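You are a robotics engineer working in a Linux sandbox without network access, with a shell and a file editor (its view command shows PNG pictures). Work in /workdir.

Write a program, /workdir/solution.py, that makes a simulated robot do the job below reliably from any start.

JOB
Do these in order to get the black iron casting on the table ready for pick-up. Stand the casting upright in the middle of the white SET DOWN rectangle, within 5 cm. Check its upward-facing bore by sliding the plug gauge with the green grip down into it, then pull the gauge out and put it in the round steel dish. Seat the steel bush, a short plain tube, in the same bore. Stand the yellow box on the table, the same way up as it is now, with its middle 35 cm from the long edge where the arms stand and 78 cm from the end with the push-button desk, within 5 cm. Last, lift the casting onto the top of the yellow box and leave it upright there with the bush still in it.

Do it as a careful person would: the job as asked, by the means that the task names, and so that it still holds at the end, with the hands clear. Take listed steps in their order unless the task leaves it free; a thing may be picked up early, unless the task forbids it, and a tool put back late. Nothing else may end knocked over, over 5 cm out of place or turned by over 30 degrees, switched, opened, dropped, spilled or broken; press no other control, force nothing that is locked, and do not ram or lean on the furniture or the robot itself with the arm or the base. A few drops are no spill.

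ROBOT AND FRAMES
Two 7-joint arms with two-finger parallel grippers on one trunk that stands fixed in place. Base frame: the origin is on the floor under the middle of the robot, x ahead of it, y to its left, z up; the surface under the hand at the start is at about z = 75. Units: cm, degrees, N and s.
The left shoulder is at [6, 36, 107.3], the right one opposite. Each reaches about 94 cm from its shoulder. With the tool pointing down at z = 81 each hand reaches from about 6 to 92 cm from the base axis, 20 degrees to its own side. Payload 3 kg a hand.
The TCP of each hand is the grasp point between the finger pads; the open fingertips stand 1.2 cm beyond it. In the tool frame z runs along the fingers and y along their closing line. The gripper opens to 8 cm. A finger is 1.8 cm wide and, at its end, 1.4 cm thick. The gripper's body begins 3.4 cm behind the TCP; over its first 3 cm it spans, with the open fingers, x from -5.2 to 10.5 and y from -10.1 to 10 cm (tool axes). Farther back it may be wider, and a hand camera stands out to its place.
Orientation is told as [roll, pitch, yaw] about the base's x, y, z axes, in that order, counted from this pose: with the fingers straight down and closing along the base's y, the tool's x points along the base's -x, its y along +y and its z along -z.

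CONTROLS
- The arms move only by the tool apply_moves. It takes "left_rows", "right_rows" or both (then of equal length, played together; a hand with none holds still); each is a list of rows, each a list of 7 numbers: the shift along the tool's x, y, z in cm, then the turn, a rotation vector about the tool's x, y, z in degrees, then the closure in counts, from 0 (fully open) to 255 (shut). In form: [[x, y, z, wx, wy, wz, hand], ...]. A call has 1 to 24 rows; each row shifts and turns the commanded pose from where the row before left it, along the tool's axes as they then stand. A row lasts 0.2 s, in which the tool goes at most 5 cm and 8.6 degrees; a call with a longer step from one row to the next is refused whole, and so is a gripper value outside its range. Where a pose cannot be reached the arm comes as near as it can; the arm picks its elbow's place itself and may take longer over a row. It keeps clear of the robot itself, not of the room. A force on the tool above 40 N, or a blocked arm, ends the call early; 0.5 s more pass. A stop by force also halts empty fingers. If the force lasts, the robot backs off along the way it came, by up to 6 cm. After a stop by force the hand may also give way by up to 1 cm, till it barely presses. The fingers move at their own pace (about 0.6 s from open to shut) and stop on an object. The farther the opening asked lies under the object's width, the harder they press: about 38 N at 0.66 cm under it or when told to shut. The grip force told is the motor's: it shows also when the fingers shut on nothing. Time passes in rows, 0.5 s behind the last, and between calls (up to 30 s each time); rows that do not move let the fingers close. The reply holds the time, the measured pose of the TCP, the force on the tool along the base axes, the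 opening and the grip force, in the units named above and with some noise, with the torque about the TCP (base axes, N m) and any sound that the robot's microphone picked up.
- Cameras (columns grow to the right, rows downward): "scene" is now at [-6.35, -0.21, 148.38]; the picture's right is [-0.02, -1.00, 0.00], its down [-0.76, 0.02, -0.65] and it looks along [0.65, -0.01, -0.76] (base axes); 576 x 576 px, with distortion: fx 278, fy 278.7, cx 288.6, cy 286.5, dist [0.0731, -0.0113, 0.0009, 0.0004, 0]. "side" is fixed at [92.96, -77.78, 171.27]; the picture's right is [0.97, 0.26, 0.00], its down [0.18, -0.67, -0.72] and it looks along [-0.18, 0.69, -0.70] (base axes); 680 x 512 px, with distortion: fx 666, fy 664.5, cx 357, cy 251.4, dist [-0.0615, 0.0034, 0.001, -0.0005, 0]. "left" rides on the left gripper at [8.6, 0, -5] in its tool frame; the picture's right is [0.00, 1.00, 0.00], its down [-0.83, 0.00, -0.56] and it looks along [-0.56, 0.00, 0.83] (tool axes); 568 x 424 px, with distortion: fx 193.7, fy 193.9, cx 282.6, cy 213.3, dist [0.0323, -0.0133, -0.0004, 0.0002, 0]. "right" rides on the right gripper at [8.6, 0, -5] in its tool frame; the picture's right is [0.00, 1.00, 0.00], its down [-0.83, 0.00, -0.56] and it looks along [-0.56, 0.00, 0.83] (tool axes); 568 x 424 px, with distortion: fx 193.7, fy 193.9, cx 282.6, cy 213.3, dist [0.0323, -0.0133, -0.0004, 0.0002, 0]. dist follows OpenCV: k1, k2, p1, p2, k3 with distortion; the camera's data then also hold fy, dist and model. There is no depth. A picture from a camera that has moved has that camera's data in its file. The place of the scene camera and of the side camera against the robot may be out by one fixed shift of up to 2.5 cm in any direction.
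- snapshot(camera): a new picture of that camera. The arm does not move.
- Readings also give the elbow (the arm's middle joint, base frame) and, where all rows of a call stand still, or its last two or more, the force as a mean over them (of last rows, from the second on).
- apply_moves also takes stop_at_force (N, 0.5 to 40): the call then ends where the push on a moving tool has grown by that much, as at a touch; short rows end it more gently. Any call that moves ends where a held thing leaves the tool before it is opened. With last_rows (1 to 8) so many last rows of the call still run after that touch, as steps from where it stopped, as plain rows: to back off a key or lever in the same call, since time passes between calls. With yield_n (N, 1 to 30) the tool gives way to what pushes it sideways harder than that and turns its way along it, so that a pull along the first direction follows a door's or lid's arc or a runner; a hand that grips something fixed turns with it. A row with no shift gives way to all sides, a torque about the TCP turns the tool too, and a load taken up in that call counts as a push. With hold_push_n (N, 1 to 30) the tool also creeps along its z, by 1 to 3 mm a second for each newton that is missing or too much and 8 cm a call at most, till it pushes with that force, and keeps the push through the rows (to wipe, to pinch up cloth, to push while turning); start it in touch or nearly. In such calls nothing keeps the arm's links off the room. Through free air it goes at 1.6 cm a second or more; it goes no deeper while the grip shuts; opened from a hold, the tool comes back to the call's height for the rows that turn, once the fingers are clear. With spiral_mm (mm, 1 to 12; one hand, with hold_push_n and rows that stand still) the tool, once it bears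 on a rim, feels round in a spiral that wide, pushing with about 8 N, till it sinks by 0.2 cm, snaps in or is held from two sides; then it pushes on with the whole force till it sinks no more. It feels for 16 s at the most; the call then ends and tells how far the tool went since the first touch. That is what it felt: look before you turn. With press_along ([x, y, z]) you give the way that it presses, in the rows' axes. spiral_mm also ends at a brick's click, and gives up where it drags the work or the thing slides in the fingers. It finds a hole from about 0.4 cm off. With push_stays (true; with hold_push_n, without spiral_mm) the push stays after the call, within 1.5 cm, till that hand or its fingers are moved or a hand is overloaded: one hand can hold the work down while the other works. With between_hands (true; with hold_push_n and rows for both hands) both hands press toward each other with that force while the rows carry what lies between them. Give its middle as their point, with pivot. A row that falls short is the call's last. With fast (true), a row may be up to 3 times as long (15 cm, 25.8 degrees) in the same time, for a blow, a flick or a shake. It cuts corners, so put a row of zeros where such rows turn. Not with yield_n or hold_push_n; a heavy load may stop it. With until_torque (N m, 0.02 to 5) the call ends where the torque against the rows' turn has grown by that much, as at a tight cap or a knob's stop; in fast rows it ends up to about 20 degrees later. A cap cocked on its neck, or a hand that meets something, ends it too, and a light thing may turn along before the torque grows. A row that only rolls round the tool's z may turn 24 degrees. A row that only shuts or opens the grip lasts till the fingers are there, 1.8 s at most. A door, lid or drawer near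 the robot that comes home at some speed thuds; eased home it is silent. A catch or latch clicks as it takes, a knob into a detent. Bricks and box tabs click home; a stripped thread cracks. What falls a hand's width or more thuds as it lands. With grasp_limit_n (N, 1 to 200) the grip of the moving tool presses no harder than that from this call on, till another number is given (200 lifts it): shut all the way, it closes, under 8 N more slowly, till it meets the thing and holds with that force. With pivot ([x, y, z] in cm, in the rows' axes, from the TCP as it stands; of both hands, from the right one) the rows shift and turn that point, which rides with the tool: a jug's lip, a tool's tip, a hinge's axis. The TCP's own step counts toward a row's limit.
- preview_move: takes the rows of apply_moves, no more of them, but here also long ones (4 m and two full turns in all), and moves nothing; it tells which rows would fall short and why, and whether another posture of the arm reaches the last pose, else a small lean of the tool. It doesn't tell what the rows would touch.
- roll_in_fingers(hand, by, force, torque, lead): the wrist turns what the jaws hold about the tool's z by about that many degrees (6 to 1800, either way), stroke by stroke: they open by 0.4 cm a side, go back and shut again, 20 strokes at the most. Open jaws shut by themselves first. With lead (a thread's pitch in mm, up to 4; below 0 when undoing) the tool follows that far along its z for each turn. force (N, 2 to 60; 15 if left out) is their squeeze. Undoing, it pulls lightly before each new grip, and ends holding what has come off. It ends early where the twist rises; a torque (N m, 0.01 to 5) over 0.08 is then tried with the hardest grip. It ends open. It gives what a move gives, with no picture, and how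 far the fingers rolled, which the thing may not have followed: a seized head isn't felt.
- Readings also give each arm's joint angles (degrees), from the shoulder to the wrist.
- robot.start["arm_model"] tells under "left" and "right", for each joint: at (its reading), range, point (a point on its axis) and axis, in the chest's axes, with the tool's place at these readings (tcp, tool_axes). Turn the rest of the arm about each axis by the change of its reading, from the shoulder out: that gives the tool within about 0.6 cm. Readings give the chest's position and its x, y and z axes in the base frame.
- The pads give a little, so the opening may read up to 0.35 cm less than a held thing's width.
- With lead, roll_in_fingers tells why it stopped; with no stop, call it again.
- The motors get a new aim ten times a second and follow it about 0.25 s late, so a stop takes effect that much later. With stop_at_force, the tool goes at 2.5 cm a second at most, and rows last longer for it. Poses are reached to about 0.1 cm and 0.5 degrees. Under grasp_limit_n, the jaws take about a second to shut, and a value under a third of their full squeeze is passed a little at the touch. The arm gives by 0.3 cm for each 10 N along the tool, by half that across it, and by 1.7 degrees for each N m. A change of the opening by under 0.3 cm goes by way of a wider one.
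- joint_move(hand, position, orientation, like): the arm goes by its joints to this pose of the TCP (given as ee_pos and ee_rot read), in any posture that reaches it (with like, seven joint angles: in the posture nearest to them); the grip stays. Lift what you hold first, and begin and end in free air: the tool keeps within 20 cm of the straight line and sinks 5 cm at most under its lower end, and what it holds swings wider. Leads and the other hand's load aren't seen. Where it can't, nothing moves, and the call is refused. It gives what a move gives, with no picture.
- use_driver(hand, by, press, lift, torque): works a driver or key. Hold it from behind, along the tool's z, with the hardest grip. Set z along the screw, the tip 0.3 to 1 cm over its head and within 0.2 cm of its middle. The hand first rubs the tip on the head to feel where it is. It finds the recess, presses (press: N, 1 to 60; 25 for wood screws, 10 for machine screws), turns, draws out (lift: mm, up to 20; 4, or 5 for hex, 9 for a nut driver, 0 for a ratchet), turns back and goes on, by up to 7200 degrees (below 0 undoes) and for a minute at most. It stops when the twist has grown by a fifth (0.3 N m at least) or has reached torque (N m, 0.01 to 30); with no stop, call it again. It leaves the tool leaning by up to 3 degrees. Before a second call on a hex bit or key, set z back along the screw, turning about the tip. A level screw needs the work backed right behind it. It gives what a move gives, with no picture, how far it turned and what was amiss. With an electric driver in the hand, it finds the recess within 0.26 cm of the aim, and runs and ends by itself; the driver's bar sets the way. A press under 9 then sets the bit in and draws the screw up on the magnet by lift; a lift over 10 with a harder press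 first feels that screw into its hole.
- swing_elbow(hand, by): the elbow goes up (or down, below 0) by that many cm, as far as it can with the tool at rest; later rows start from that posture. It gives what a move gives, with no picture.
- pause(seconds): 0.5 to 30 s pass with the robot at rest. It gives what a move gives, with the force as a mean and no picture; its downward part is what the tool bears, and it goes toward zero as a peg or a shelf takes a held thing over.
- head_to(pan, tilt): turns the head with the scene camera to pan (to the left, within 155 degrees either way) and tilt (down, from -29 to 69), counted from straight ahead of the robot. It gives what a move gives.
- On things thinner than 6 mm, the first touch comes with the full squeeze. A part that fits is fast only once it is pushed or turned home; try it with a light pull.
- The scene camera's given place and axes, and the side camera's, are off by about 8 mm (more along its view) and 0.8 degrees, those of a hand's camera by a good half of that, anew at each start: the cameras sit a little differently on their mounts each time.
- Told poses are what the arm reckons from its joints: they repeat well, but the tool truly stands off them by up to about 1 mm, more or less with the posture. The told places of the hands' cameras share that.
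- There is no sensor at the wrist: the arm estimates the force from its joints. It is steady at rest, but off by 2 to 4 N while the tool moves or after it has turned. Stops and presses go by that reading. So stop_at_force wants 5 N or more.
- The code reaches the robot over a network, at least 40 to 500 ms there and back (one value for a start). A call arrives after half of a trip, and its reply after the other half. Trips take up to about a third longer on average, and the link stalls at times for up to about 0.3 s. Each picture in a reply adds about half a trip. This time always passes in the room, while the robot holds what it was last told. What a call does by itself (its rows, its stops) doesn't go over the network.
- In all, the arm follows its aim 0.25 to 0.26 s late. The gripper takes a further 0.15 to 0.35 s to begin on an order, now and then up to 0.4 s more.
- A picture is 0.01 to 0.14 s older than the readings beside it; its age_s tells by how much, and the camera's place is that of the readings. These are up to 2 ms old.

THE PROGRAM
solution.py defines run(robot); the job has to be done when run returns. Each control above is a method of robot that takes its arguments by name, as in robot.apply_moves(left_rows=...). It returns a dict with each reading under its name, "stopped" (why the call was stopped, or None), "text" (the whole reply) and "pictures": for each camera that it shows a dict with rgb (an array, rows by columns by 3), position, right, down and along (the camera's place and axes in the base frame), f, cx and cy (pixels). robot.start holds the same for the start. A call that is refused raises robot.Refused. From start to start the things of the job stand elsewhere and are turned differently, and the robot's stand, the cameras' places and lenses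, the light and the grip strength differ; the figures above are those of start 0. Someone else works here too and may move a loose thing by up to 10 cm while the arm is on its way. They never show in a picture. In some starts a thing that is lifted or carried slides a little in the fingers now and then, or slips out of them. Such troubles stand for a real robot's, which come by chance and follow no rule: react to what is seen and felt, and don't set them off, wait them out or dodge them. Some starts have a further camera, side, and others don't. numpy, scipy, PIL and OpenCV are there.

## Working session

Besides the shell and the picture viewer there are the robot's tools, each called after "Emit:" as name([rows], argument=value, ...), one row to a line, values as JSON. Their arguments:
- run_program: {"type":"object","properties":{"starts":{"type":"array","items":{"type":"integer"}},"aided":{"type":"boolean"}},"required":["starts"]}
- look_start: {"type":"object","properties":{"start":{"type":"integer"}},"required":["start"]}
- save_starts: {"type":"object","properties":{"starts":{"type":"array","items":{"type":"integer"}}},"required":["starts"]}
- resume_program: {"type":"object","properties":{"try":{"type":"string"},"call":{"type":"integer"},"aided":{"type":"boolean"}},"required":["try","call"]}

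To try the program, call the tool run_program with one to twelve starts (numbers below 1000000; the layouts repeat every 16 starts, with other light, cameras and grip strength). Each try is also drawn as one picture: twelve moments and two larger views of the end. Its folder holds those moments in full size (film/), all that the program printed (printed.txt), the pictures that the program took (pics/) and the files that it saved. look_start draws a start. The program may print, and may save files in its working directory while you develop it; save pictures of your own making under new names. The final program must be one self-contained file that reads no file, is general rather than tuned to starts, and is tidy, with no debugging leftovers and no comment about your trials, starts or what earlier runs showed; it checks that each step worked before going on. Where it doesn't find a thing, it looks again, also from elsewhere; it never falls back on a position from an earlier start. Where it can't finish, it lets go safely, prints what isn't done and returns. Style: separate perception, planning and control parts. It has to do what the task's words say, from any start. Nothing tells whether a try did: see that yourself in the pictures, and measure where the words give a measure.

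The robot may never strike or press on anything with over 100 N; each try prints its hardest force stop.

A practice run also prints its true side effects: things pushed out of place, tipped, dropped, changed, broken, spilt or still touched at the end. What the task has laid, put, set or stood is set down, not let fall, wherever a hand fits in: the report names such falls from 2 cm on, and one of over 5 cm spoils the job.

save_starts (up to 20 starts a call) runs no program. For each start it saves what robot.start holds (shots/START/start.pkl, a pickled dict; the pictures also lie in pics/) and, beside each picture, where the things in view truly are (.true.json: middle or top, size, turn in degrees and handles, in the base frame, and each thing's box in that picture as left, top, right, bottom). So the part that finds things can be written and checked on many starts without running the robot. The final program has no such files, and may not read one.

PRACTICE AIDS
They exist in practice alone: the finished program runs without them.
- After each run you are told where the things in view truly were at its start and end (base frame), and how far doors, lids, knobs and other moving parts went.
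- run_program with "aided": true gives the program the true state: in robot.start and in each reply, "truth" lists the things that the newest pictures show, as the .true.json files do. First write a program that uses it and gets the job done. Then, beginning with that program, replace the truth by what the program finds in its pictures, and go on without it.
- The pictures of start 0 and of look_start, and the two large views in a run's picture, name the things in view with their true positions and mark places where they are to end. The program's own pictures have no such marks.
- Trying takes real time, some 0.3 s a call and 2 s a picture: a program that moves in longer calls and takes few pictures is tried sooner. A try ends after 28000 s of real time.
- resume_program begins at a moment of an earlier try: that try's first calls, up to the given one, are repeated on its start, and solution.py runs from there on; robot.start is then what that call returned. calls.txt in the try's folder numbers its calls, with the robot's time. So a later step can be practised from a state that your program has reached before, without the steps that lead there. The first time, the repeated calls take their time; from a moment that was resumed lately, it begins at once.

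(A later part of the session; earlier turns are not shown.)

```bash
cd /workdir; cat src/0_shapes.py src/1_perception.py
```

```text
"""Get the iron casting ready for pick-up.

The casting is heavier than one hand's payload, so both hands carry it, each by one of its long walls.
One hand takes the plug gauge and the bush by their tops and feels them into the bore. The yellow box
is pinched at a free edge and drawn to its place.

Lengths are in cm, angles in degrees, forces in N, all in the base frame unless said otherwise.
A *place* is [x, y, z, yaw] of a thing's foot. A *pose* is [x, y, z, yaw, tilt] of a TCP: the fingers
point down, lean by tilt toward the heading yaw, and close along the level line across that heading.
"""
import itertools
from dataclasses import dataclass

import cv2
import numpy as np
from scipy import ndimage, optimize
from scipy.spatial.transform import Rotation

# ======================================================================================================
# Shapes of the things, each in its own frame
# ======================================================================================================

SIDES = ("left", "right")
TABLE = 75.0
BOX_FROM_EDGE, BOX_FROM_END = 35.0, 78.0
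TOLERANCE = 5.0

# From the middle of the rectangle: about where the table's corner at the push-button desk is, and the part of
# the table on which things are sought.
TABLE_CORNER = (-36.0, 41.0, 0.0)
TABLE_MIDDLE, TABLE_REACH = (-5.0, -20.0, 0.0), (31.0, 61.0)

# Casting: the origin lies under the bore, x points to its closed end and y to its tall wall.
CASTING_MIDDLE = (3.5, 0.35, 0.0)
CASTING_WEIGHT, WALL = 31.0, 1.75
BORE_TOP, BORE_BOTTOM = 5.0, 1.2
TALL_WALL_GRIP, LOW_WALL_GRIP = (-0.3, 4.5, 8.4), (5.0, -3.5, 4.2)

# Box: the origin lies under its middle and its open side faces -x.
BOX_TOP = 21.6
BOX_TOP_MIDDLE = (0.8, 0.0, BOX_TOP)

DISH_RIM, DISH_FLOOR = 4.2, 1.4

# How high a peg's foot stands in each of its homes, and how high it comes in. A spot is a free place on the table.
SEATS = {"casting": BORE_BOTTOM, "dish": DISH_FLOOR, "spot": 0.0}
ENTRIES = {"casting": BORE_TOP + 2.6, "dish": DISH_RIM + 2.0, "spot": 3.0}


@dataclass(frozen=True)
class Peg:
    """An upright cylinder that goes into the bore."""
    length: float
    width: float
    pinch: float  # how much of its upper end the fingers take
    waist: float  # how far from its foot they take it when it lies
    waist_width: float


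PEGS = {"gauge": Peg(10.4, 3.2, 2.2, 5.8, 1.8), "bush": Peg(5.2, 2.8, 2.6, 3.9, 2.8)}

# Solids are upright prisms: x from, x to, y from, y to, top, and a radius added round them. With a radius
# under 0, the solid is a thin wall at that distance.
SOLIDS = {
    "casting": [(-4.0, 11.0, -4.65, 5.35, 1.2, 0), (0, 0, 0, 0, BORE_TOP, 2.2), (-3.5, 7.5, -4.4, -2.6, 5.0, 0),
                (7.0, 10.8, -3.5, 5.2, 4.4, 0), (-2.2, 1.8, 3.7, 5.3, 9.9, 0), (1.8, 2.8, 3.7, 5.3, 9.2, 0),
                (2.8, 3.8, 3.7, 5.3, 8.2, 0), (3.8, 5.0, 3.7, 5.3, 7.3, 0), (5.0, 8.3, 3.7, 5.3, 6.2, 0),
                (-4.0, -2.9, 1.3, 4.9, 6.45, 0), (-4.0, -1.2, 0.5, 3.7, 5.7, 0)],
    "gauge": [(0, 0, 0, 0, 10.4, 1.6)],
    "bush": [(0, 0, 0, 0, 5.2, 1.4)],
    "lying gauge": [(-4.2, 4.2, 0, 0, 3.2, 1.6)],
    "lying bush": [(-1.8, 1.8, 0, 0, 2.8, 1.4)],
    "dish": [(0, 0, 0, 0, 0.6, 7.0), (0, 0, 0, 0, DISH_RIM, -7.2)],
    "spot": [],
    "pole": [(0, 0, 0, 0, 160, 4.5)],
    "box": [(-6.4, 7.8, -12.5, 12.5, BOX_TOP, 0), (-7.8, -6.4, -12.5, -12.2, BOX_TOP, 0),
            (-7.8, -6.4, 12.2, 12.5, BOX_TOP, 0)],
    # The furniture of the cell, from the middle of the rectangle: table, push-button desk, small parts,
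    # the fences at both ends, the machine's low fixture and its tall parts.
    "area": [(-200, 200, -200, 200, 0, 0), (-8, 30, 26, 45, 10.5, 0), (13, 60, -17, 45, 3.3, 0), (19, 32, -36, -17, 3.3, 0),
             (-46, 200, 41, 200, 200, 0), (-46, 200, -200, -100, 200, 0), (19, 200, -200, -67, 14, 0),
             (35, 200, -200, -67, 200, 0), (48, 200, -200, 200, 200, 0)],
}


def lying(place):
    """A lying peg's place is under its middle, heads toward its foot and has its tilt as a fifth number."""
    return len(place) > 4


def shape_of(name, place):
    return "lying " + name if lying(place) else name


def to_base(place, points):
    """Points given in the frame of a place (or of many places), in the base frame."""
    place, points = np.asarray(place, float), np.asarray(points, float)
    c, s = np.cos(np.radians(place[..., 3])), np.sin(np.radians(place[..., 3]))
    x, y, z = points[..., 0], points[..., 1], points[..., 2]
    return np.stack(np.broadcast_arrays(c * x - s * y, s * x + c * y, z), -1) + place[..., :3]


def to_local(place, points):
    return to_base([0, 0, 0, -place[3]], np.asarray(points, float) - place[:3])


def gap_to(name, place, points):
    """The distance from points to a thing."""
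    local = to_local(place, points).astype(np.float32)
    gap = np.full(local.shape[:-1], np.inf, np.float32)
    for x0, x1, y0, y1, top, radius in SOLIDS[shape_of(name, place)]:
        dx = np.maximum(np.abs(local[..., 0] - (x0 + x1) / 2) - (x1 - x0) / 2, 0)
        dy = np.maximum(np.abs(local[..., 1] - (y0 + y1) / 2) - (y1 - y0) / 2, 0)
        aside = np.sqrt(dx * dx + dy * dy) - abs(radius)
        aside = np.maximum(aside if radius >= 0 else np.abs(aside) - 0.3, 0)
        above = np.maximum(local[..., 2] - top, 0)
        gap = np.minimum(gap, np.sqrt(aside * aside + above * above))
    return gap


def attitude(poses):
    """The tool's axes, as columns, at one or many poses."""
    yaw, tilt = np.radians(poses[..., 3]), np.radians(poses[..., 4])
    c, s, ct, st = np.cos(yaw), np.sin(yaw), np.cos(tilt), np.sin(tilt)
    return np.stack([np.stack([-ct * c, -ct * s, -st], -1), np.stack([-s, c, 0 * c], -1),
                     np.stack([st * c, st * s, -ct], -1)], -1)


def shifted(pose, by):
    out = np.array(pose, float)
    out[:3] += by
    return out


def raised(pose, height):
    return shifted(pose, (0, 0, height))


def at_height(pose, height):
    return raised(pose, height - pose[2])


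def drawn_back(pose, distance):
    return shifted(pose, -distance * attitude(pose)[:, 2])


def wrap(angle, about=0.0):
    return (angle - about + 180) % 360 - 180 + about


def apart(a, b):
    """The level distance between two points, places or poses."""
    return float(np.hypot(a[0] - b[0], a[1] - b[1]))


class Setback(Exception):
    """A step did not go as planned and has to be taken up again."""


# ======================================================================================================
# Perception
# ======================================================================================================
# Each thing is known by an outline: short pieces of its edges, in its own frame. Places are rated by how
# well the gradients of some pictures agree with the outline there, and the best of them are then fitted
# to the edges themselves.

LIGHT, GREEN, YELLOW, ANY = range(4)  # what is stronger on one side of an edge; ANY is light on either side
SHADES = np.array([(0.3, 0.5, 0.2), (-0.8, 0.8, 0), (0.3, 0.3, -0.6)], np.float32)  # from the logarithms of R, G, B
FULL_SHADES = np.array([9, 0.4, 0.7], np.float32)
FAINT = 0.035  # a gradient that counts as half an edge
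UP, FRONT = (0, 0, 1), (1, 0, 0)
FINGER_ROW = 0.655  # under this share of its height, a hand's picture shows the hand


def pieces(points, tangents, facing, shade):
    """Rows of an outline. A piece shows from the side that it faces, and then has the shade to its left."""
    tangents = tangents / np.linalg.norm(tangents, axis=-1, keepdims=True)
    return np.column_stack([points, *(np.broadcast_to(each, points.shape) for each in (tangents, facing)),
                            np.full(len(points), shade)]).astype(np.float32)


def chain(corners, shade, spacing, facing=UP):
    corners, rows = np.array(corners, float), []
    for start, end in zip(corners, corners[1:]):
        count = max(1, round(np.linalg.norm(end - start) / spacing))
        rows.append(pieces(start + np.outer((np.arange(count) + 0.5) / count, end - start), end - start, facing, shade))
    return np.vstack(rows)


def wall_edges(corners, shade, spacing, side):
    """Edges that show from their left (side 1) or from their right (side -1) alone."""
    rows = chain(corners, shade, spacing)
    rows[:, 6:9] = side * np.cross(UP, rows[:, 3:6])
    return rows


def oblong(x0, x1, y0, y1, z):
    return [(x0, y0, z), (x1, y0, z), (x1, y1, z), (x0, y1, z), (x0, y0, z)]


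def arc(height, radius, shade, count, span=360, facing=UP, centre=(0, 0)):
    """A level arc about the x axis, with the shade inside; with a span under 0, outside."""
    turn = np.radians(span * ((np.arange(count) + 0.5) / count - 0.5))
    out = np.column_stack([np.cos(turn), np.sin(turn), 0 * turn])
    return pieces((*centre, height) + radius * out, np.sign(span) * np.cross(UP, out), facing, shade)


def flanks(radius, low, high, shade, spacing, facing=FRONT):
    """The two sides of a cylinder, whose front is always turned to the camera."""
    return np.vstack([chain([(0, radius, low), (0, radius, high)], shade, spacing, facing),
                      chain([(0, -radius, high), (0, -radius, low)], shade, spacing, facing)])


def box_outline():
    """The bright top with its notch, and the yellow walls against what lies behind them."""
    top = [(x, y, BOX_TOP) for x, y in ((-6.5, -12.4), (7.7, -12.4), (7.7, 12.4), (-6.5, 12.4), (-6.5, 10.3),
                                        (-3.5, 10.3), (-3.5, 2.9), (-6.5, 2.9), (-6.5, -12.4))]
    rows = [chain(top, LIGHT, 1.2), wall_edges(oblong(-6.5, 7.7, -12.4, 12.4, 0), YELLOW, 1.8, -1)]
    corners, rise = np.array(oblong(-7.7, 7.7, -12.4, 12.4, 0)), (0, 0, BOX_TOP - 1)
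    for start, end in zip(corners, corners[1:]):
        outward = np.cross(end - start, UP)
        rows += [chain([start + rise, start], YELLOW, 3, outward), chain([end, end + rise], YELLOW, 3, outward)]
    return rows


def casting_outline():
    """The bright ring round the bore, the white pad, the washer, and the dark body against what lies behind it."""
    base = [(-3.7, -4.3, 0), (-3.7, 5.3, 0), (10.7, 5.3, 0), (10.7, -1.2, 0), (7.4, -4.3, 0), (-3.7, -4.3, 0)]
    crest = [(-1.0, 5.2, 9.9), (1.6, 5.2, 9.8), (5.2, 5.2, 6.2), (8.2, 5.2, 6.1), (8.6, 5.2, 4.5), (10.7, 5.2, 4.4),
             (10.7, -1.2, 4.2), (7.4, -4.3, 4.9)]
    return [arc(BORE_TOP, 2.17, LIGHT, 36), arc(BORE_TOP, 1.55, ANY, 12), arc(2.0, 1.03, LIGHT, 10, centre=(6, 0.4)),
            chain(oblong(2.27, 6.55, -4.08, -2.95, BORE_TOP), LIGHT, 0.35), wall_edges(base, LIGHT, 1.3, 1),
            wall_edges(crest, LIGHT, 1.0, -1), wall_edges([(2.2, -4.3, 4.9), (-3.4, -4.3, 4.9)], LIGHT, 1.0, -1)]


def gauge_outline():
    """The steel head and plug, and the green grip as far as the head does not hide it."""
    steel = [arc(10.4, 1.55, ANY, 16), flanks(1.55, 9.4, 10.4, ANY, 0.5), arc(9.4, 1.55, ANY, 4, 160, FRONT),
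             flanks(1.5, 0, 2.6, ANY, 1.3), arc(2.6, 1.5, ANY, 4, 200, FRONT), arc(0, 1.5, ANY, 4, 160, FRONT)]
    grip = [flanks(0.88, z, z + 0.9, GREEN, 0.2, (8.6 - z, 0, -1.25)) for z in np.arange(2.6, 7.5, 0.9)]
    return steel + grip + [arc(9.0, 1.55, GREEN, 6, -50, FRONT), arc(2.6, 0.95, GREEN, 6, 140, (6, 0, -0.6))]


def collar_outline():
    """The red collar under the gauge's head. It tells the two ends of a lying gauge apart."""
    return [flanks(-1.0, 8.6, 9.4, GREEN, 0.1), arc(8.55, 0.95, GREEN, 8, -120, FRONT), arc(9.4, 1.0, GREEN, 12, 120, FRONT)]


OUTLINES = {name: np.vstack(rows) for name, rows in {
    "area": [chain(oblong(-10.8, 10.8, -21, 21, 0), LIGHT, 1.2), chain(oblong(-10, 10, -20.2, 20.2, 0)[::-1], LIGHT, 1.2)],
    # From the corner at the push-button desk: the long edge, the end and the dark strip along the end.
    "table": [chain([(0, 0, 0), (0, -100, 0)], ANY, 2.5), chain([(0, 0, 0), (28, 0, 0)], ANY, 0.8),
              chain([(0, -4.6, 0), (28, -4.6, 0)], ANY, 0.8)],
    "box": box_outline(),
    "casting": casting_outline(),
    "ring": [arc(BORE_TOP, 2.17, LIGHT, 24)],
    "dish": [arc(DISH_RIM, 7.5, ANY, 40), arc(DISH_FLOOR, 6.25, ANY, 32)],
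    "gauge": gauge_outline(),
    "lying gauge": gauge_outline() + collar_outline(),
    "bush": [arc(5.2, 0.48, LIGHT, 8, -360), arc(5.2, 0.73, LIGHT, 12), arc(5.2, 1.2, LIGHT, 16, -360),
             flanks(1.4, 0, 5.2, ANY, 0.65), arc(0, 1.4, ANY, 6, 160, FRONT)],
    "lying bush": [flanks(1.4, 0, 5.2, ANY, 0.45), arc(0, 1.4, ANY, 10, 160, FRONT), arc(5.2, 1.4, ANY, 10, 160, FRONT),
                   arc(5.2, 1.25, LIGHT, 12, -360, (-0.4, 0, 1))]}.items()}
# For each thing: the step and the turn of the grid on which it is sought, and the least evidence for it
# in a close look and in a survey.
SEARCHES = {"box": (3.0, 12, 0.36, 0.45), "casting": (0.4, 6, 0.2, 0.65), "dish": (0.9, 0, 0.32, 0.7),
            "gauge": (0.6, 0, 0.18, 0.45), "bush": (0.3, 0, 0.36, 0.5),
            "lying gauge": (0.9, 15, 0.2, 0.45), "lying bush": (0.8, 18, 0.25, 0.5)}
BEYOND_DOUBT = 0.2  # evidence this far over the least needs no closer look


def frames(shape, places, eye):
    """The origins and axes of an outline at many places. Round things turn their front to the eye."""
    origins, heading = places[:, :3], to_base(places[:, :4] * (0, 0, 0, 1), FRONT)
    spine, name = np.broadcast_to(UP, origins.shape), shape.split()[-1]
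    if shape != name:
        nearer_end = np.where(((eye - origins) * heading).sum(1, keepdims=True) > 0, 1, -1)
        spine = heading * (nearer_end if name == "bush" else -1)
        origins = origins + (0, 0, PEGS[name].width / 2) - spine * PEGS[name].length / 2
    if name in PEGS:
        heading = np.cross(spine, np.cross(eye - origins, spine)) + 1e-6
        heading /= np.linalg.norm(heading, axis=1, keepdims=True)
    return origins, np.stack([heading, np.cross(spine, heading), spine], 2)


class View:
    """A picture, freed of distortion, and the camera that took it."""

    def __init__(self, camera, picture, error):
        self.camera = camera
        self.lens = np.array([[picture["f"], 0, picture["cx"]], [0, picture["fy"], picture["cy"]], [0, 0, 1]])
        self.told_point = np.array(picture["position"], float)
        self.told_axes = Rotation.from_matrix(np.array([picture[axis] for axis in ("right", "down", "along")]).T)
        self.mount(error)
        rgb = picture["rgb"].astype(np.float32)
        flat = cv2.undistort(np.dstack([rgb, np.ones_like(rgb[..., 0])]), self.lens, np.array(picture["dist"], float))
        self.shades = np.minimum(np.log(flat[..., :3] + 12) @ SHADES.T, FULL_SHADES)
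        self.clear = ndimage.binary_erosion(flat[..., 3] > 0.99, iterations=3)
        if camera in SIDES:
            self.clear[int(FINGER_ROW * len(rgb)):] = False
        self.blur = self.gradients = None

    def mount(self, error):
        """Corrects the camera's told place by a shift and a turn, both in its own axes."""
        self.error = error
        self.point = self.told_point + self.told_axes.apply(error[:3])
        self.axes = (self.told_axes * Rotation.from_rotvec(error[3:], degrees=True)).as_matrix()

    def hide(self, points):
        """Leaves out the part of the picture that a convex thing covers."""
        seen = (points - self.point) @ self.axes @ self.lens.T
        hull = cv2.convexHull(np.int32(seen[:, :2] / seen[:, 2:]))
        self.clear = cv2.fillConvexPoly(self.clear.astype(np.uint8), hull, 0) > 0

    def project(self, shape, places):
        """An outline at many places: the columns and rows of its pieces, their normals toward their shades, and
        their weights, which fall where a piece looks short and are 0 where it faces away."""
        outline, (origins, axes) = OUTLINES[shape], frames(shape, places, self.point)
        turns = (self.lens @ self.axes.T @ axes).astype(np.float32).reshape(-1, 3)
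        offsets = ((origins - self.point) @ self.axes @ self.lens.T).astype(np.float32).reshape(-1, 1)
        u, v, depth = (turns @ outline[:, :3].T + offsets).reshape(len(origins), 3, -1).swapaxes(0, 1)
        du, dv, deeper = (turns @ outline[:, 3:6].T).reshape(len(origins), 3, -1).swapaxes(0, 1)
        eye = ((self.point - origins)[:, None] @ axes)[:, 0].astype(np.float32)
        shown = (eye @ outline[:, 6:9].T > (outline[:, :3] * outline[:, 6:9]).sum(1)) & (depth > 2)
        depth = np.maximum(depth, 2)
        u, v = u / depth, v / depth
        du, dv = du - u * deeper, dv - v * deeper
        length = np.sqrt(du * du + dv * dv) + 1e-6
        return u, v, dv / length, -du / length, shown * np.minimum(length / depth / 6, 1)

    def across(self, shape, u, v, nu, nv, blur):
        """The gradient across the pieces of an outline and along them at these pixels, and where it is valid."""
        if blur != self.blur:
            down, right = np.gradient(blur * cv2.GaussianBlur(self.shades, (0, 0), blur), axis=(0, 1))
            layers = np.stack([right, down, np.ones_like(down)], -1) * self.clear[..., None, None]
            self.blur, self.gradients = blur, np.vstack(np.moveaxis(layers, 2, 0))
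        rows = np.clip(v, 0, len(self.clear) - 1) + OUTLINES[shape][:, 9] % ANY * len(self.clear)
        right, down, valid = np.moveaxis(cv2.remap(self.gradients, u, rows, cv2.INTER_LINEAR), 2, 0)
        return right * nu + down * nv, right * nv - down * nu, valid

    def nearest_edges(self, shape, place, reach):
        """For each piece of an outline: its normal, how far along that normal the picture has an edge within
        some pixels of it, and how clear that edge is."""
        u, v, nu, nv, weight = (each[0] for each in self.project(shape, place[None]))
        offsets = np.arange(-reach, reach + 0.1, 0.5, dtype=np.float32)[:, None]
        across, along, valid = self.across(shape, u + offsets * nu, v + offsets * nv, nu, nv, 1.0)
        strength = np.where(OUTLINES[shape][:, 9] == ANY, np.abs(across), across)
        before, at, after = strength[:-2], strength[1:-1], strength[2:]
        clarity = np.clip(at - np.abs(along[1:-1]), 0, None) * (at >= before) * (at > after) * (valid.min(0) > 0.99)
        clarity = weight * clarity ** 2 / (clarity ** 2 + FAINT ** 2)
        peak = (clarity * (1 - 0.5 * np.abs(offsets[1:-1]) / reach)).argmax(0), np.arange(len(u))
        between = np.clip(0.25 * (before - after) / np.minimum(before - 2 * at + after, -1e-6), -0.5, 0.5)
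        return nu, nv, u * nu + v * nv + (offsets[1:-1] + between)[peak], clarity[peak]


def rate(shape, views, places, step=0.0):
    """How well pictures bear out an outline at many places that lie a step apart: the mean agreement of the
    pieces in sight, from -1 to 1, and how many whole outlines are in sight."""
    agreement, seen = np.zeros(len(places)), np.zeros(len(places))
    signed = OUTLINES[shape][:, 9] != ANY
    for view in views:
        blur = max(1.0, round(step * view.lens[0, 0] / (abs(view.point[2] - places[0, 2]) + 8)) / 2)
        for part in np.array_split(np.arange(len(places)), 1 + len(places) * len(signed) // 60000):
            *pixels, weight = view.project(shape, places[part])
            across, along, valid = view.across(shape, *pixels, blur)
            match = np.where(signed, across * np.abs(across), across * across - along * along)
            agreement[part] += (weight * valid * match / (across * across + along * along + FAINT ** 2)).mean(1)
            seen[part] += (weight * valid).mean(1)
    return agreement / (seen + 0.1), seen


def evidence(shape, views, places, step=0.0, without=()):
    """The evidence for a thing at many places. What shows also in some views without the thing does not count."""
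    agreement, seen = rate(shape, views, places, step)
    return (agreement - np.maximum(rate(shape, without, places, step)[0], 0)) * (seen + 0.1) / np.sqrt(seen + 0.3)


def best_places(shape, views, places, step, count, without=()):
    """The places with the most evidence, no two of them alike."""
    ranking, best = places[np.argsort(-evidence(shape, views, places, step, without))[:400 * count]], []
    while len(ranking) and len(best) < count:
        best.append(ranking[0])
        off = ranking - ranking[0]
        ranking = ranking[(np.linalg.norm(off[:, :3], axis=1) > 3 * step) | (np.abs(wrap(off[:, 3])) > 25)]
    return best


def fit(shape, views, place, reaches=(4, 3, 2, 1.5), doubts=(1, 1, 0, 5), calibrating=False):
    """Moves a place, by about as much as it is in doubt, till the outline lies on the pictures' edges.

    Calibrating, the hands' cameras move too.
    """
    def unpack(shift):
        shift = shift * spread
        for view in views if calibrating else ():
            view.mount(shift[4:].reshape(2, 6)[SIDES.index(view.camera)])
        return place + np.pad(shift[:4], (0, len(place) - 4))

    def positions(shift):
        moved = unpack(shift)[None]
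        u, v = np.hstack([np.vstack(view.project(shape, moved)[:2]) for view in views])
        return u * nu + v * nv

    spread = np.array([*doubts] + [0.5] * 12 * calibrating)
    shift, unit = np.zeros(len(spread)), np.eye(len(spread))
    for reach in reaches:
        start = unpack(shift)
        nu, nv, edges, clarity = np.hstack([np.vstack(view.nearest_edges(shape, start, reach)) for view in views])
        now = positions(shift)
        slopes = np.column_stack([(positions(shift + 0.02 * nudge) - now) / 0.02 for nudge in unit])
        step = np.zeros(len(spread))
        for _ in range(8):
            weighted = slopes.T * clarity / (1 + ((now + slopes @ step - edges) / (0.2 + reach / 8)) ** 2)
            step = -np.linalg.solve(weighted @ slopes + 0.3 * unit, weighted @ (now - edges) + 0.3 * shift)
        shift += step
    return unpack(shift)


def grid(middle, reach, step, yaws=(0,)):
    """Places round a place, at its level."""
    xs, ys = (np.arange(-round(far / step), round(far / step) + 1) * step for far in np.broadcast_to(reach, 2))
    offsets = np.stack(np.meshgrid(xs, ys, 0, yaws, *[0] * (len(middle) - 4)), -1)
    return offsets.reshape(-1, len(middle)) + middle


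def narrow_down(shape, views, places, yaws, without):
    """The few places, near those of a grid and turned by one of some yaws, where a thing most likely is."""
    step, turn = SEARCHES[shape][:2]
    if shape == "casting":
        rings = best_places("ring", views, places, step, 24)
        places = np.vstack([grid(place, step / 2, step / 2, yaws) for place in rings])
    else:
        places = np.vstack([places + np.eye(places.shape[1])[3] * yaw for yaw in yaws])
    while step > 0.45:
        places = np.vstack([grid(place, step, step / 2, np.unique([-turn / 2, 0, turn / 2]))
                            for place in best_places(shape, views, places, step, 10, without)])
        step, turn = step / 2, turn / 2
    places = best_places(shape, views, places, step, 4, without)
    end_for_end = np.eye(len(places[0]))[3] * 180
    return places + [place + end_for_end for place in places[:2] if shape in ("box", "lying gauge")]


class Eyes:
    """Takes pictures and finds the things in them."""

    def __init__(self, rig):
        self.rig = rig
        self.mounts = {}  # for each hand, how its camera is off its told place
        self.first_views = []  # of the table before anything was moved

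    def take(self, camera):
        return View(camera, self.rig.picture(camera), self.mounts.get(camera, np.zeros(6)))

    def rough_area(self):
        """The place of the rectangle as the head's camera sees it, or None."""
        views = [self.take("scene")]
        ahead = grid(np.array([65, 0, TABLE, 0.0]), (30, 45), 0.7, (-6, -3, 0, 3, 6))
        area = fit("area", views, best_places("area", views, ahead, 0.7, 1)[0])
        return area if rate("area", views, area[None])[0][0] > 0.2 else None

    def calibrate(self, views, area):
        """Finds how the hands' cameras sit from their views of the rectangle. Returns its exact place, or None."""
        area = best_places("area", views, grid(area, 9, 0.5), 1.0, 1)[0]
        area = fit("area", views, area, (14, 10, 6, 4, 2, 1.5), calibrating=True)
        for side in SIDES:
            agreement, seen = rate("area", [view for view in views if view.camera == side], area[None])
            if agreement[0] < 0.55 or seen[0] < 0.8:
                return None
        self.mounts, self.first_views = {view.camera: view.error for view in views}, views
        return area

    @staticmethod
    def table_corner(views, area):
        """Where the long edge at the arms meets the end with the push-button desk."""
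        about = np.array([*to_base(area, TABLE_CORNER), area[3]])
        return best_places("table", views, grid(about, 6, 0.25), 0.4, 1)[0]

    def find_again(self, name, views, places):
        """The place of a thing, round the place where it was, by all the views or else by one; or None."""
        shape = shape_of(name, places[name])
        for some in [views] * (len(views) > 1) + [[view] for view in views]:
            strength, place = self.likeliest(name, shape, some, places, places[name])
            if strength > SEARCHES[shape][2]:
                return place
        return None

    def search(self, name, views, places):
        """The likeliest place of a thing, anywhere, and by how much its evidence is over the least."""
        best = -np.inf, None
        for shape in [name, "lying " + name][:1 + (name in PEGS)]:
            if best[0] < BEYOND_DOUBT:
                strength, place = self.likeliest(name, shape, views, places)
                best = max(best, (strength - SEARCHES[shape][3], place), key=lambda found: found[0])
        return best

    def likeliest(self, name, shape, views, places, near=None):
        """The evidence for the likeliest place of a thing in one of its shapes, and that place."""
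        step, turn = SEARCHES[shape][:2]
        middle, reach = (to_base(places["area"], TABLE_MIDDLE), TABLE_REACH) if near is None else (near, 12)
        yaws = [0]
        if turn:
            yaws = np.arange(0, 180 if name == "bush" else 360, turn) if near is None else near[3] + np.arange(-36, 37, turn)
        without, upright = (self.first_views, (0, 90)) if shape != name else ((), (0,))
        groups = [grid(np.array([*middle[:2], TABLE, *upright]), reach, step)]
        if name == "casting" and "box" in places:
            groups.append(grid(np.array([*raised(places["box"], BOX_TOP)[:3], 0]), 14, step))
        if name in PEGS:
            for thing in ("box", "casting", "dish"):
                groups[0] = groups[0][gap_to(thing, places[thing], groups[0][:, :3] + (0, 0, 0.5)) > 0]
            groups.append(grid(np.array([*raised(places["dish"], DISH_FLOOR)[:3], *upright]), 4.5, step))
        if shape in PEGS:
            groups += [grid(raised(places["casting"], foot), 0.3, step) for foot in np.arange(BORE_BOTTOM, BORE_TOP, 0.9)]
        groups = [group[(np.abs(group[:, :2] - middle[:2]) < np.add(reach, step)).all(1)] for group in groups]
        likely = [place for group in groups if len(group) for place in narrow_down(shape, views, group, yaws, without)]
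        likely = np.array([fit(shape, views, place) for place in likely + [near] * (near is not None)])
        strengths = evidence(shape, views, likely, without=without)
        if near is not None:
            strengths[-1] *= 1.25  # things mostly stay where they are
        return strengths.max(), likely[strengths.argmax()]
```

```bash
cd /workdir; sed -n 1,330p src/2_planning.py
```

```text
# ======================================================================================================
# Planning
# ======================================================================================================

HOVER = 9.0  # a hand looks once more from this far over its grip
CRUISE = TABLE + 32.0  # an empty hand passes over everything on the table at this height
PARKED = {"left": np.array([44.0, 28.0, 113.0, -45.0, 0.0]), "right": np.array([42.0, -44.0, 113.0, 40.0, 0.0])}
WALL_OPENING, BOX_OPENING, PEG_PLAY = 3.8, 4.2, 2.4
RIGHTING_GRIPS = ((0, 25), (0, 12), (180, -45), (180, -30))  # yaw from a lying peg's heading, and tilt
WALL_GRIPS = {"tall": [np.array([*TALL_WALL_GRIP, 0, tilt]) for tilt in (14, 20, 28, 42)],
              "low": [np.array([*LOW_WALL_GRIP, 180, tilt]) for tilt in (22, 28)]}
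LEAST_SPREAD = 42  # the angle that two hands on the casting need between them
ASIDE_COST = 6.0  # what it is worth not to have to put a thing aside
OPEN_GROUND = (52.0, 0.0)  # where the hands can come at a thing from most sides
CAMERA_IN_TOOL, CAMERA_PITCH = np.array([8.6, 0.0, -5.0]), 34.0
AWAY, CLOSE, GONE, UNCHECKED = range(4)  # how a leg of a route stands to the thing that it works on


def lattice(xs, ys, zs):
    return np.array(list(itertools.product(xs, ys, zs)), float)


HAND_POINTS = np.vstack([
    lattice((-2.5, 0, 2.5), np.linspace(-10, 10, 11), (-3.8,)),
    lattice((-2.7, 2.7), np.linspace(-10.3, 10.3, 11), (-5.8, -7.9, -10)),
    lattice((0,), (-10.3, 10.3), (-5.8, -7.9, -10)),
    lattice((-5.2,), (-1.8, 0, 1.8), (-4.8, -6.6, -8.5)),
    lattice((8.0, 10.6), (-1.3, 1.3), (-4.8, -7.9)),
    lattice((4.5, 6.3), (-0.6, 0.6), (-7.2,))])
# Balls round the wrist and the hand, in the tool's frame: x, y, z, radius.
WRIST_BALLS = np.array([(0, 0, -13, 4.8), (5.5, 0, -13, 3.3), (0, 0, -19, 5.2), (0, 0, -25, 5.2)])
HAND_BALLS = np.array([(0, -7, -6.5, 3.8), (0, 0, -6.5, 3.8), (0, 7, -6.5, 3.8), (9.3, 0, -6.3, 2.0)])
POLE = np.array([-13.0, 0.0, 0.0, 0.0])  # it carries the robot's head


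def finger_points(opening):
    outline = [(0, 1.2), (1.4, 1.2), (0, -0.6), (1.7, -0.6), (2.6, -2.0), (0.3, -2.0), (2.6, -3.5)]
    return np.array([(x, sign * (opening / 2 + y), z) for x in (-0.9, 0.9) for sign in (-1, 1) for y, z in outline])


def in_base(poses, points):
    """Points of the tool at many poses."""
    return poses[..., None, :3] + points @ np.swapaxes(attitude(poses), -1, -2)


def crowding(gap, margin):
    """The cost of a clearance: none when ample, steep under the margin, endless under a third of it."""
    cost = np.clip(1 - gap / (margin + 2.5), 0, None) ** 2 + 20 * np.clip(1 - gap / margin, 0, None) ** 2
    return np.where(gap < margin / 3, np.inf, cost)


class Arm:
    """The kinematics of one arm, for many postures at once."""

    def __init__(self, side, start):
        model = start["arm_model"][side]
        origin, axes = np.array(start["chest position"], float), np.array(start["chest axes"], float)
        self.inward = -1.0 if side == "left" else 1.0
        self.at, self.limits = np.array(model["at"], float), np.array(model["range"], float)
        self.points = origin + np.array(model["point"]) @ axes
        self.axes = np.array(model["axis"]) @ axes
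        self.axes /= np.linalg.norm(self.axes, axis=1, keepdims=True)
        self.tcp, self.tool = origin + np.array(model["tcp"]) @ axes, (np.array(model["tool_axes"]) @ axes).T
        self.shoulder = self.points[0]
        self.rest = self.follow(np.array([10.0, -30, 0, 136, 0, 73, -35]), np.tile(PARKED[side], (1, 4, 1)))[0][0, -1]

    def forward(self, q):
        """The TCP, the tool's axes, and a point and the direction of each joint's axis."""
        turn, shift = np.tile(np.eye(3), (len(q), 1, 1)), np.zeros((len(q), 3))
        points, axes = [], []
        for point, axis, angle in zip(self.points, self.axes, np.radians(q - self.at).T):
            points.append(turn @ point + shift)
            axes.append(turn @ axis)
            cross = np.cross(np.eye(3), axis)
            turn = turn @ (np.eye(3) + np.sin(angle)[:, None, None] * cross
                           + (1 - np.cos(angle))[:, None, None] * (cross @ cross))
            shift = points[-1] - turn @ point
        return turn @ self.tcp + shift, turn @ self.tool, np.stack(points, 1), np.stack(axes, 1)

    def follow(self, posture, paths):
        """The postures along paths of poses, by the least motion of the joints, and the cost of each.

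        Postures cost more near a joint's stop, near full stretch and where joints have to race.
        """
        q, postures, costs = np.broadcast_to(posture, (len(paths), 7)), [], []
        for poses in np.swapaxes(paths, 0, 1):
            wanted = attitude(poses)
            for _ in range(3):
                tcp, tool, points, axes = self.forward(q)
                error = np.hstack([poses[:, :3] - tcp, 15 * np.cross(tool, wanted, axis=1).sum(2)])
                jacobian = np.concatenate([np.cross(axes, tcp[:, None] - points), 30 * axes], 2)
                normal = np.swapaxes(jacobian, 1, 2) @ jacobian + 0.3 * np.eye(6)
                step = (jacobian @ np.linalg.solve(normal, error[..., None]))[..., 0]
                q = q + np.clip(np.degrees(step), -25, 25)
            room = np.minimum(np.minimum(q - self.limits[:, 0], self.limits[:, 1] - q).min(1), q[:, 3] - 36)
            leverage = np.sqrt(np.linalg.eigvalsh(normal)[:, 0])
            cost = 3 * np.clip(1 - room / 25, 0, None) ** 2 + 4 * np.clip(1 - leverage / 9, 0, None) ** 2
            postures.append(q)
            costs.append(np.where((room > 2) & (np.linalg.norm(error, axis=1) < 0.5), cost, np.inf))
        return np.stack(postures, 1), np.stack(costs, 1)

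    def postures_at(self, pose):
        """Distinct postures in which the arm reaches a pose."""
        seeds = np.random.default_rng(0).uniform(*(0.7 * self.limits.T), (90, 7))
        seeds[:, 3], seeds[:, 5] = 110, 60
        postures, costs = (each[:, -1] for each in self.follow(seeds, np.tile(pose, (len(seeds), 9, 1))))
        found = []
        for index in np.argsort(costs)[:np.isfinite(costs).sum()]:
            if all(np.abs(postures[index] - posture).max() > 16 for posture in found):
                found.append(postures[index])
        return found

    def balls(self, q):
        """Balls that cover the links, then the hand: their centres for each posture, and their radii."""
        tcp, tool, points, axes = self.forward(q.reshape(-1, 7))
        shoulder, upper, elbow, wrist = (points[:, i] for i in (0, 2, 3, 4))
        bar, forearm = self.inward * axes[:, 5], -axes[:, 4]
        forearm = forearm * np.sign(((elbow - wrist) * forearm).sum(1, keepdims=True))
        links = [(shoulder - (0, 0, 18), 8), (shoulder, 10), ((shoulder + upper) / 2, 7.5), (upper, 7),
                 (elbow, 9), (wrist + 31 * forearm, 6.5),
                 (wrist + 22 * forearm, 6.5), (wrist + 14 * forearm + 5.5 * bar, 5),
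                 (wrist + 7 * forearm + 7.5 * bar, 4.8), (wrist + 8 * bar, 5.3), (wrist, 6)]
        on_tool = np.vstack([WRIST_BALLS, HAND_BALLS])
        centres = np.concatenate([np.stack([centre for centre, _ in links], 1),
                                  tcp[:, None] + on_tool[:, :3] @ np.swapaxes(tool, 1, 2)], 1)
        radii = np.array([radius for _, radius in links] + list(on_tool[:, 3]), np.float32)
        return centres.reshape(q.shape[:-1] + (-1, 3)).astype(np.float32), radii

    def heading(self, point):
        return np.degrees(np.arctan2(point[1] - self.shoulder[1], point[0] - self.shoulder[0]))

    def overreach(self, point):
        """The dislike of a point on the other arm's side."""
        return max(0, self.inward * point[1] - 10) / 8

    def pose(self, point, yaw, tilt):
        """A pose with its yaw wound into the range of the last joint."""
        return np.array([*point[:3], wrap(yaw, self.heading(point) + 45 * self.inward), tilt], float)


def subdivide(routes, counts):
    """Paths of poses along routes of waypoints, with so many steps for each leg."""
    legs = [routes[:, i, None] + (routes[:, i + 1, None] - routes[:, i, None]) * np.linspace(0, 1, n + 1)[1:, None]
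            for i, n in enumerate(counts)]
    return np.concatenate(legs, 1)


def steps_for(routes):
    legs = np.abs(np.diff(routes, axis=1))
    return np.maximum(np.ceil(np.maximum(np.linalg.norm(legs[..., :3], axis=-1) / 4,
                                         legs[..., 3:].max(-1) / 14).max(0)), 1).astype(int)


def meeting(one, two):
    """The cost of how near two arms come, for each pairing of their alternatives. Each is given by its balls."""
    (centres, radii), (others, other_radii) = one, two
    least = np.full((len(centres), len(others)), np.inf, np.float32)
    for step in range(max(centres.shape[1], others.shape[1])):
        a, b = (each[:, min(step, each.shape[1] - 1)].reshape(-1, 3) for each in (centres, others))
        squares = (a * a).sum(1)[:, None] + (b * b).sum(1) - 2 * a @ b.T
        distance = np.sqrt(np.abs(squares)).reshape(len(centres), len(radii), len(others), -1)
        least = np.minimum(least, ((distance - radii[:, None, None]).min(1) - other_radii).min(2))
    return np.where(least > -2.0, 2 * np.clip(1 - least / 3, 0, None) ** 2, np.inf)


class Motions:
    """Alternative motions of one arm. Each follows one of some routes, from a posture of its own."""

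    def __init__(self, arm, routes, counts, stages, opening, postures, which=None, load=np.zeros((0, 3))):
        paths, stage = subdivide(np.array(routes, float), counts), np.repeat(stages, counts)
        self.which = np.arange(len(paths)) if which is None else np.asarray(which)
        joints, strain = arm.follow(postures, paths[self.which])
        checked = stage != UNCHECKED
        self.stage, self.end = stage[checked], joints[:, -1]
        self.hand = in_base(paths[:, checked], np.vstack([HAND_POINTS, finger_points(opening), load]))
        self.loaded = len(load)
        self.balls = arm.balls(joints[:, checked])
        self.cost = strain[:, checked].max(1) + np.linalg.norm(np.diff(joints, axis=1), axis=-1).sum(1) / 600
        self.cost += self.links_near("pole", POLE)

    def links_near(self, name, place, live=slice(None)):
        centres, radii = self.balls
        gap = gap_to(name, place, centres[:, live, :-len(HAND_BALLS)]) - radii[:-len(HAND_BALLS)]
        return crowding(gap.min((1, 2), initial=np.inf), 2.0)

    def near(self, name, place, target=False):
        """The cost of how near each motion comes to a thing.

        Close to its target, the hand may touch it with its load, or with its fingers if it is empty.
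        """
        live = self.stage <= (CLOSE if target else GONE)
        close = (self.stage[live] == CLOSE) & (target or name == "area")
        gap = gap_to(name, place, self.hand[:, live])
        gap[:, close, -self.loaded if self.loaded else len(HAND_POINTS):] = np.inf
        hand = crowding(gap.min(2, initial=np.inf), np.where(close, 0.15 if target else 0.8, 1.2)).max(1, initial=0)
        return hand[self.which] + self.links_near(name, place, live)


@dataclass
class Hold:
    """How a hand holds a peg, told for the peg upright."""
    name: str
    side: str
    tilt: float
    height: float  # of the TCP over the peg's foot
    width: float
    play: float = PEG_PLAY  # how much wider the fingers come down on it

    @classmethod
    def by_top(cls, name, side, tilt):
        peg, lean = PEGS[name], np.radians(abs(tilt))
        return cls(name, side, tilt, peg.length - peg.pinch + 1.2 * np.cos(lean) + 0.9 * np.sin(lean), peg.width)

    def rims(self, margin=0.0):
        """Points round the two ends of the peg, in the tool's frame."""
        peg = PEGS[self.name]
        ends = [[0, 0, z - self.height, turn] for z in (-margin, peg.length) for turn in range(0, 360, 45)]
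        return to_base(ends, (peg.width / 2 + margin, 0, 0)) @ attitude(np.array([0, 0, 0, 0, self.tilt]))

    def lowest(self, home):
        """How low the peg's foot gets in a home while it is held: the fingers have to stay over the bore's rim."""
        peg = PEGS[self.name]
        return max(SEATS[home], BORE_TOP + 0.2 + peg.pinch - peg.length if home == "casting" else 0)

    def way_out(self, pose):
        """The poses by which the opened hand leaves the standing peg."""
        back = drawn_back(pose, 5) if abs(self.tilt) > 40 else raised(pose, 5)
        return [back, raised(back, 6)]


@dataclass
class Way:
    """A planned route of one hand."""
    cost: float
    route: list
    index: int  # which of the offered endings it has
    posture: np.ndarray  # in which the arm ends


@dataclass
class Errand:
    """How a hand takes a peg, and its ways: first down to the peg, then to each of its homes."""
    cost: float
    hold: Hold
    ways: list


@dataclass
class Carry:
    """How two hands take the casting, how high they carry it and where they put it."""
    cost: float
    grips: dict  # for each hand, its pose in the casting's frame
    postures: dict  # for each arm, the posture at its first waypoint
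    height: float
    goal: np.ndarray
    blockers: list  # the things that have to be put aside first


def grip_at(place, grip):
    """A pose given in a thing's frame, in the base frame."""
    return np.array([*to_base(place, grip[:3]), place[3] + grip[3], grip[4]])


def casting_between(start, goal, share):
    """The casting's place on a straight way along which it turns about its middle."""
    middle = to_base(start, CASTING_MIDDLE) * (1 - share) + to_base(goal, CASTING_MIDDLE) * share
    return casting_about(middle, start[3] * (1 - share) + goal[3] * share)


def casting_about(middle, yaw):
    return np.array([*to_base([*middle, yaw], np.negative(CASTING_MIDDLE)), yaw])


def casting_sweep(start, goal, height):
    """Points of the casting's base on its way, and where it comes down."""
    base = lattice(np.linspace(-4, 11, 7), np.linspace(-4.7, 5.4, 5), (0,))
    way = np.vstack([to_base(casting_between(start, goal, share), base) for share in np.linspace(0, 1, 16)])
    way[:, 2] = height
    return way, to_base(goal, base)


CARRY_STAGES = [AWAY, AWAY, CLOSE] + [GONE] * 8
CARRY_COUNTS = [2, 2, 3, 3, 3, 3, 3, 3, 3, 2, 1]


def off_wall(pose):
    return [raised(pose, HOVER), drawn_back(raised(pose, HOVER), 8)]


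def carry_route(grip, start, goal, height):
    """A hand's waypoints: two that lead in, its hover, its grip, five in the air, the goal and two that lead out."""
    stations = [casting_between(start, goal, share) for share in np.linspace(0, 1, 5)]
    stations = [start] + [raised(station, height - station[2]) for station in stations] + [goal]
    hover = raised(grip_at(start, grip), HOVER)
    near = drawn_back(hover, 6)
    return ([raised(near, max(0, CRUISE - 2 - near[2])), near, hover] + [grip_at(place, grip) for place in stations]
            + off_wall(grip_at(goal, grip)))


def bore_hidden(casting, pose):
    """The dislike of a pose over the bore from which the hand's camera has to look past the tall wall."""
    return 2.5 * max(0, 1 - abs(wrap(pose[3] - casting[3] + 80)) / 70)


def box_shifts(place, goal):
    """The box first comes forward, clear of the small parts beside it, and then goes along the table."""
    dx, dy = goal[0] - place[0], goal[1] - place[1]
    return [(dx, min(dy, 0), 0), (dx, dy, 0)]


def transit(here, goal, height):
    """Waypoints from pose to pose, at no less than a height on the way across."""
    return [here, raised(here, max(0, height - here[2])), raised(goal, max(0, height - goal[2])), goal]


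def ranked(ways):
    return sorted((way for way in ways if np.isfinite(way.cost)), key=lambda way: way.cost)


def cheapest(ways):
    return ways[0].cost if ways else np.inf


def other(side):
    return SIDES[1 - SIDES.index(side)]


class Planner:
    """Chooses grips and routes that the arms reach and that keep clear of everything known."""
```

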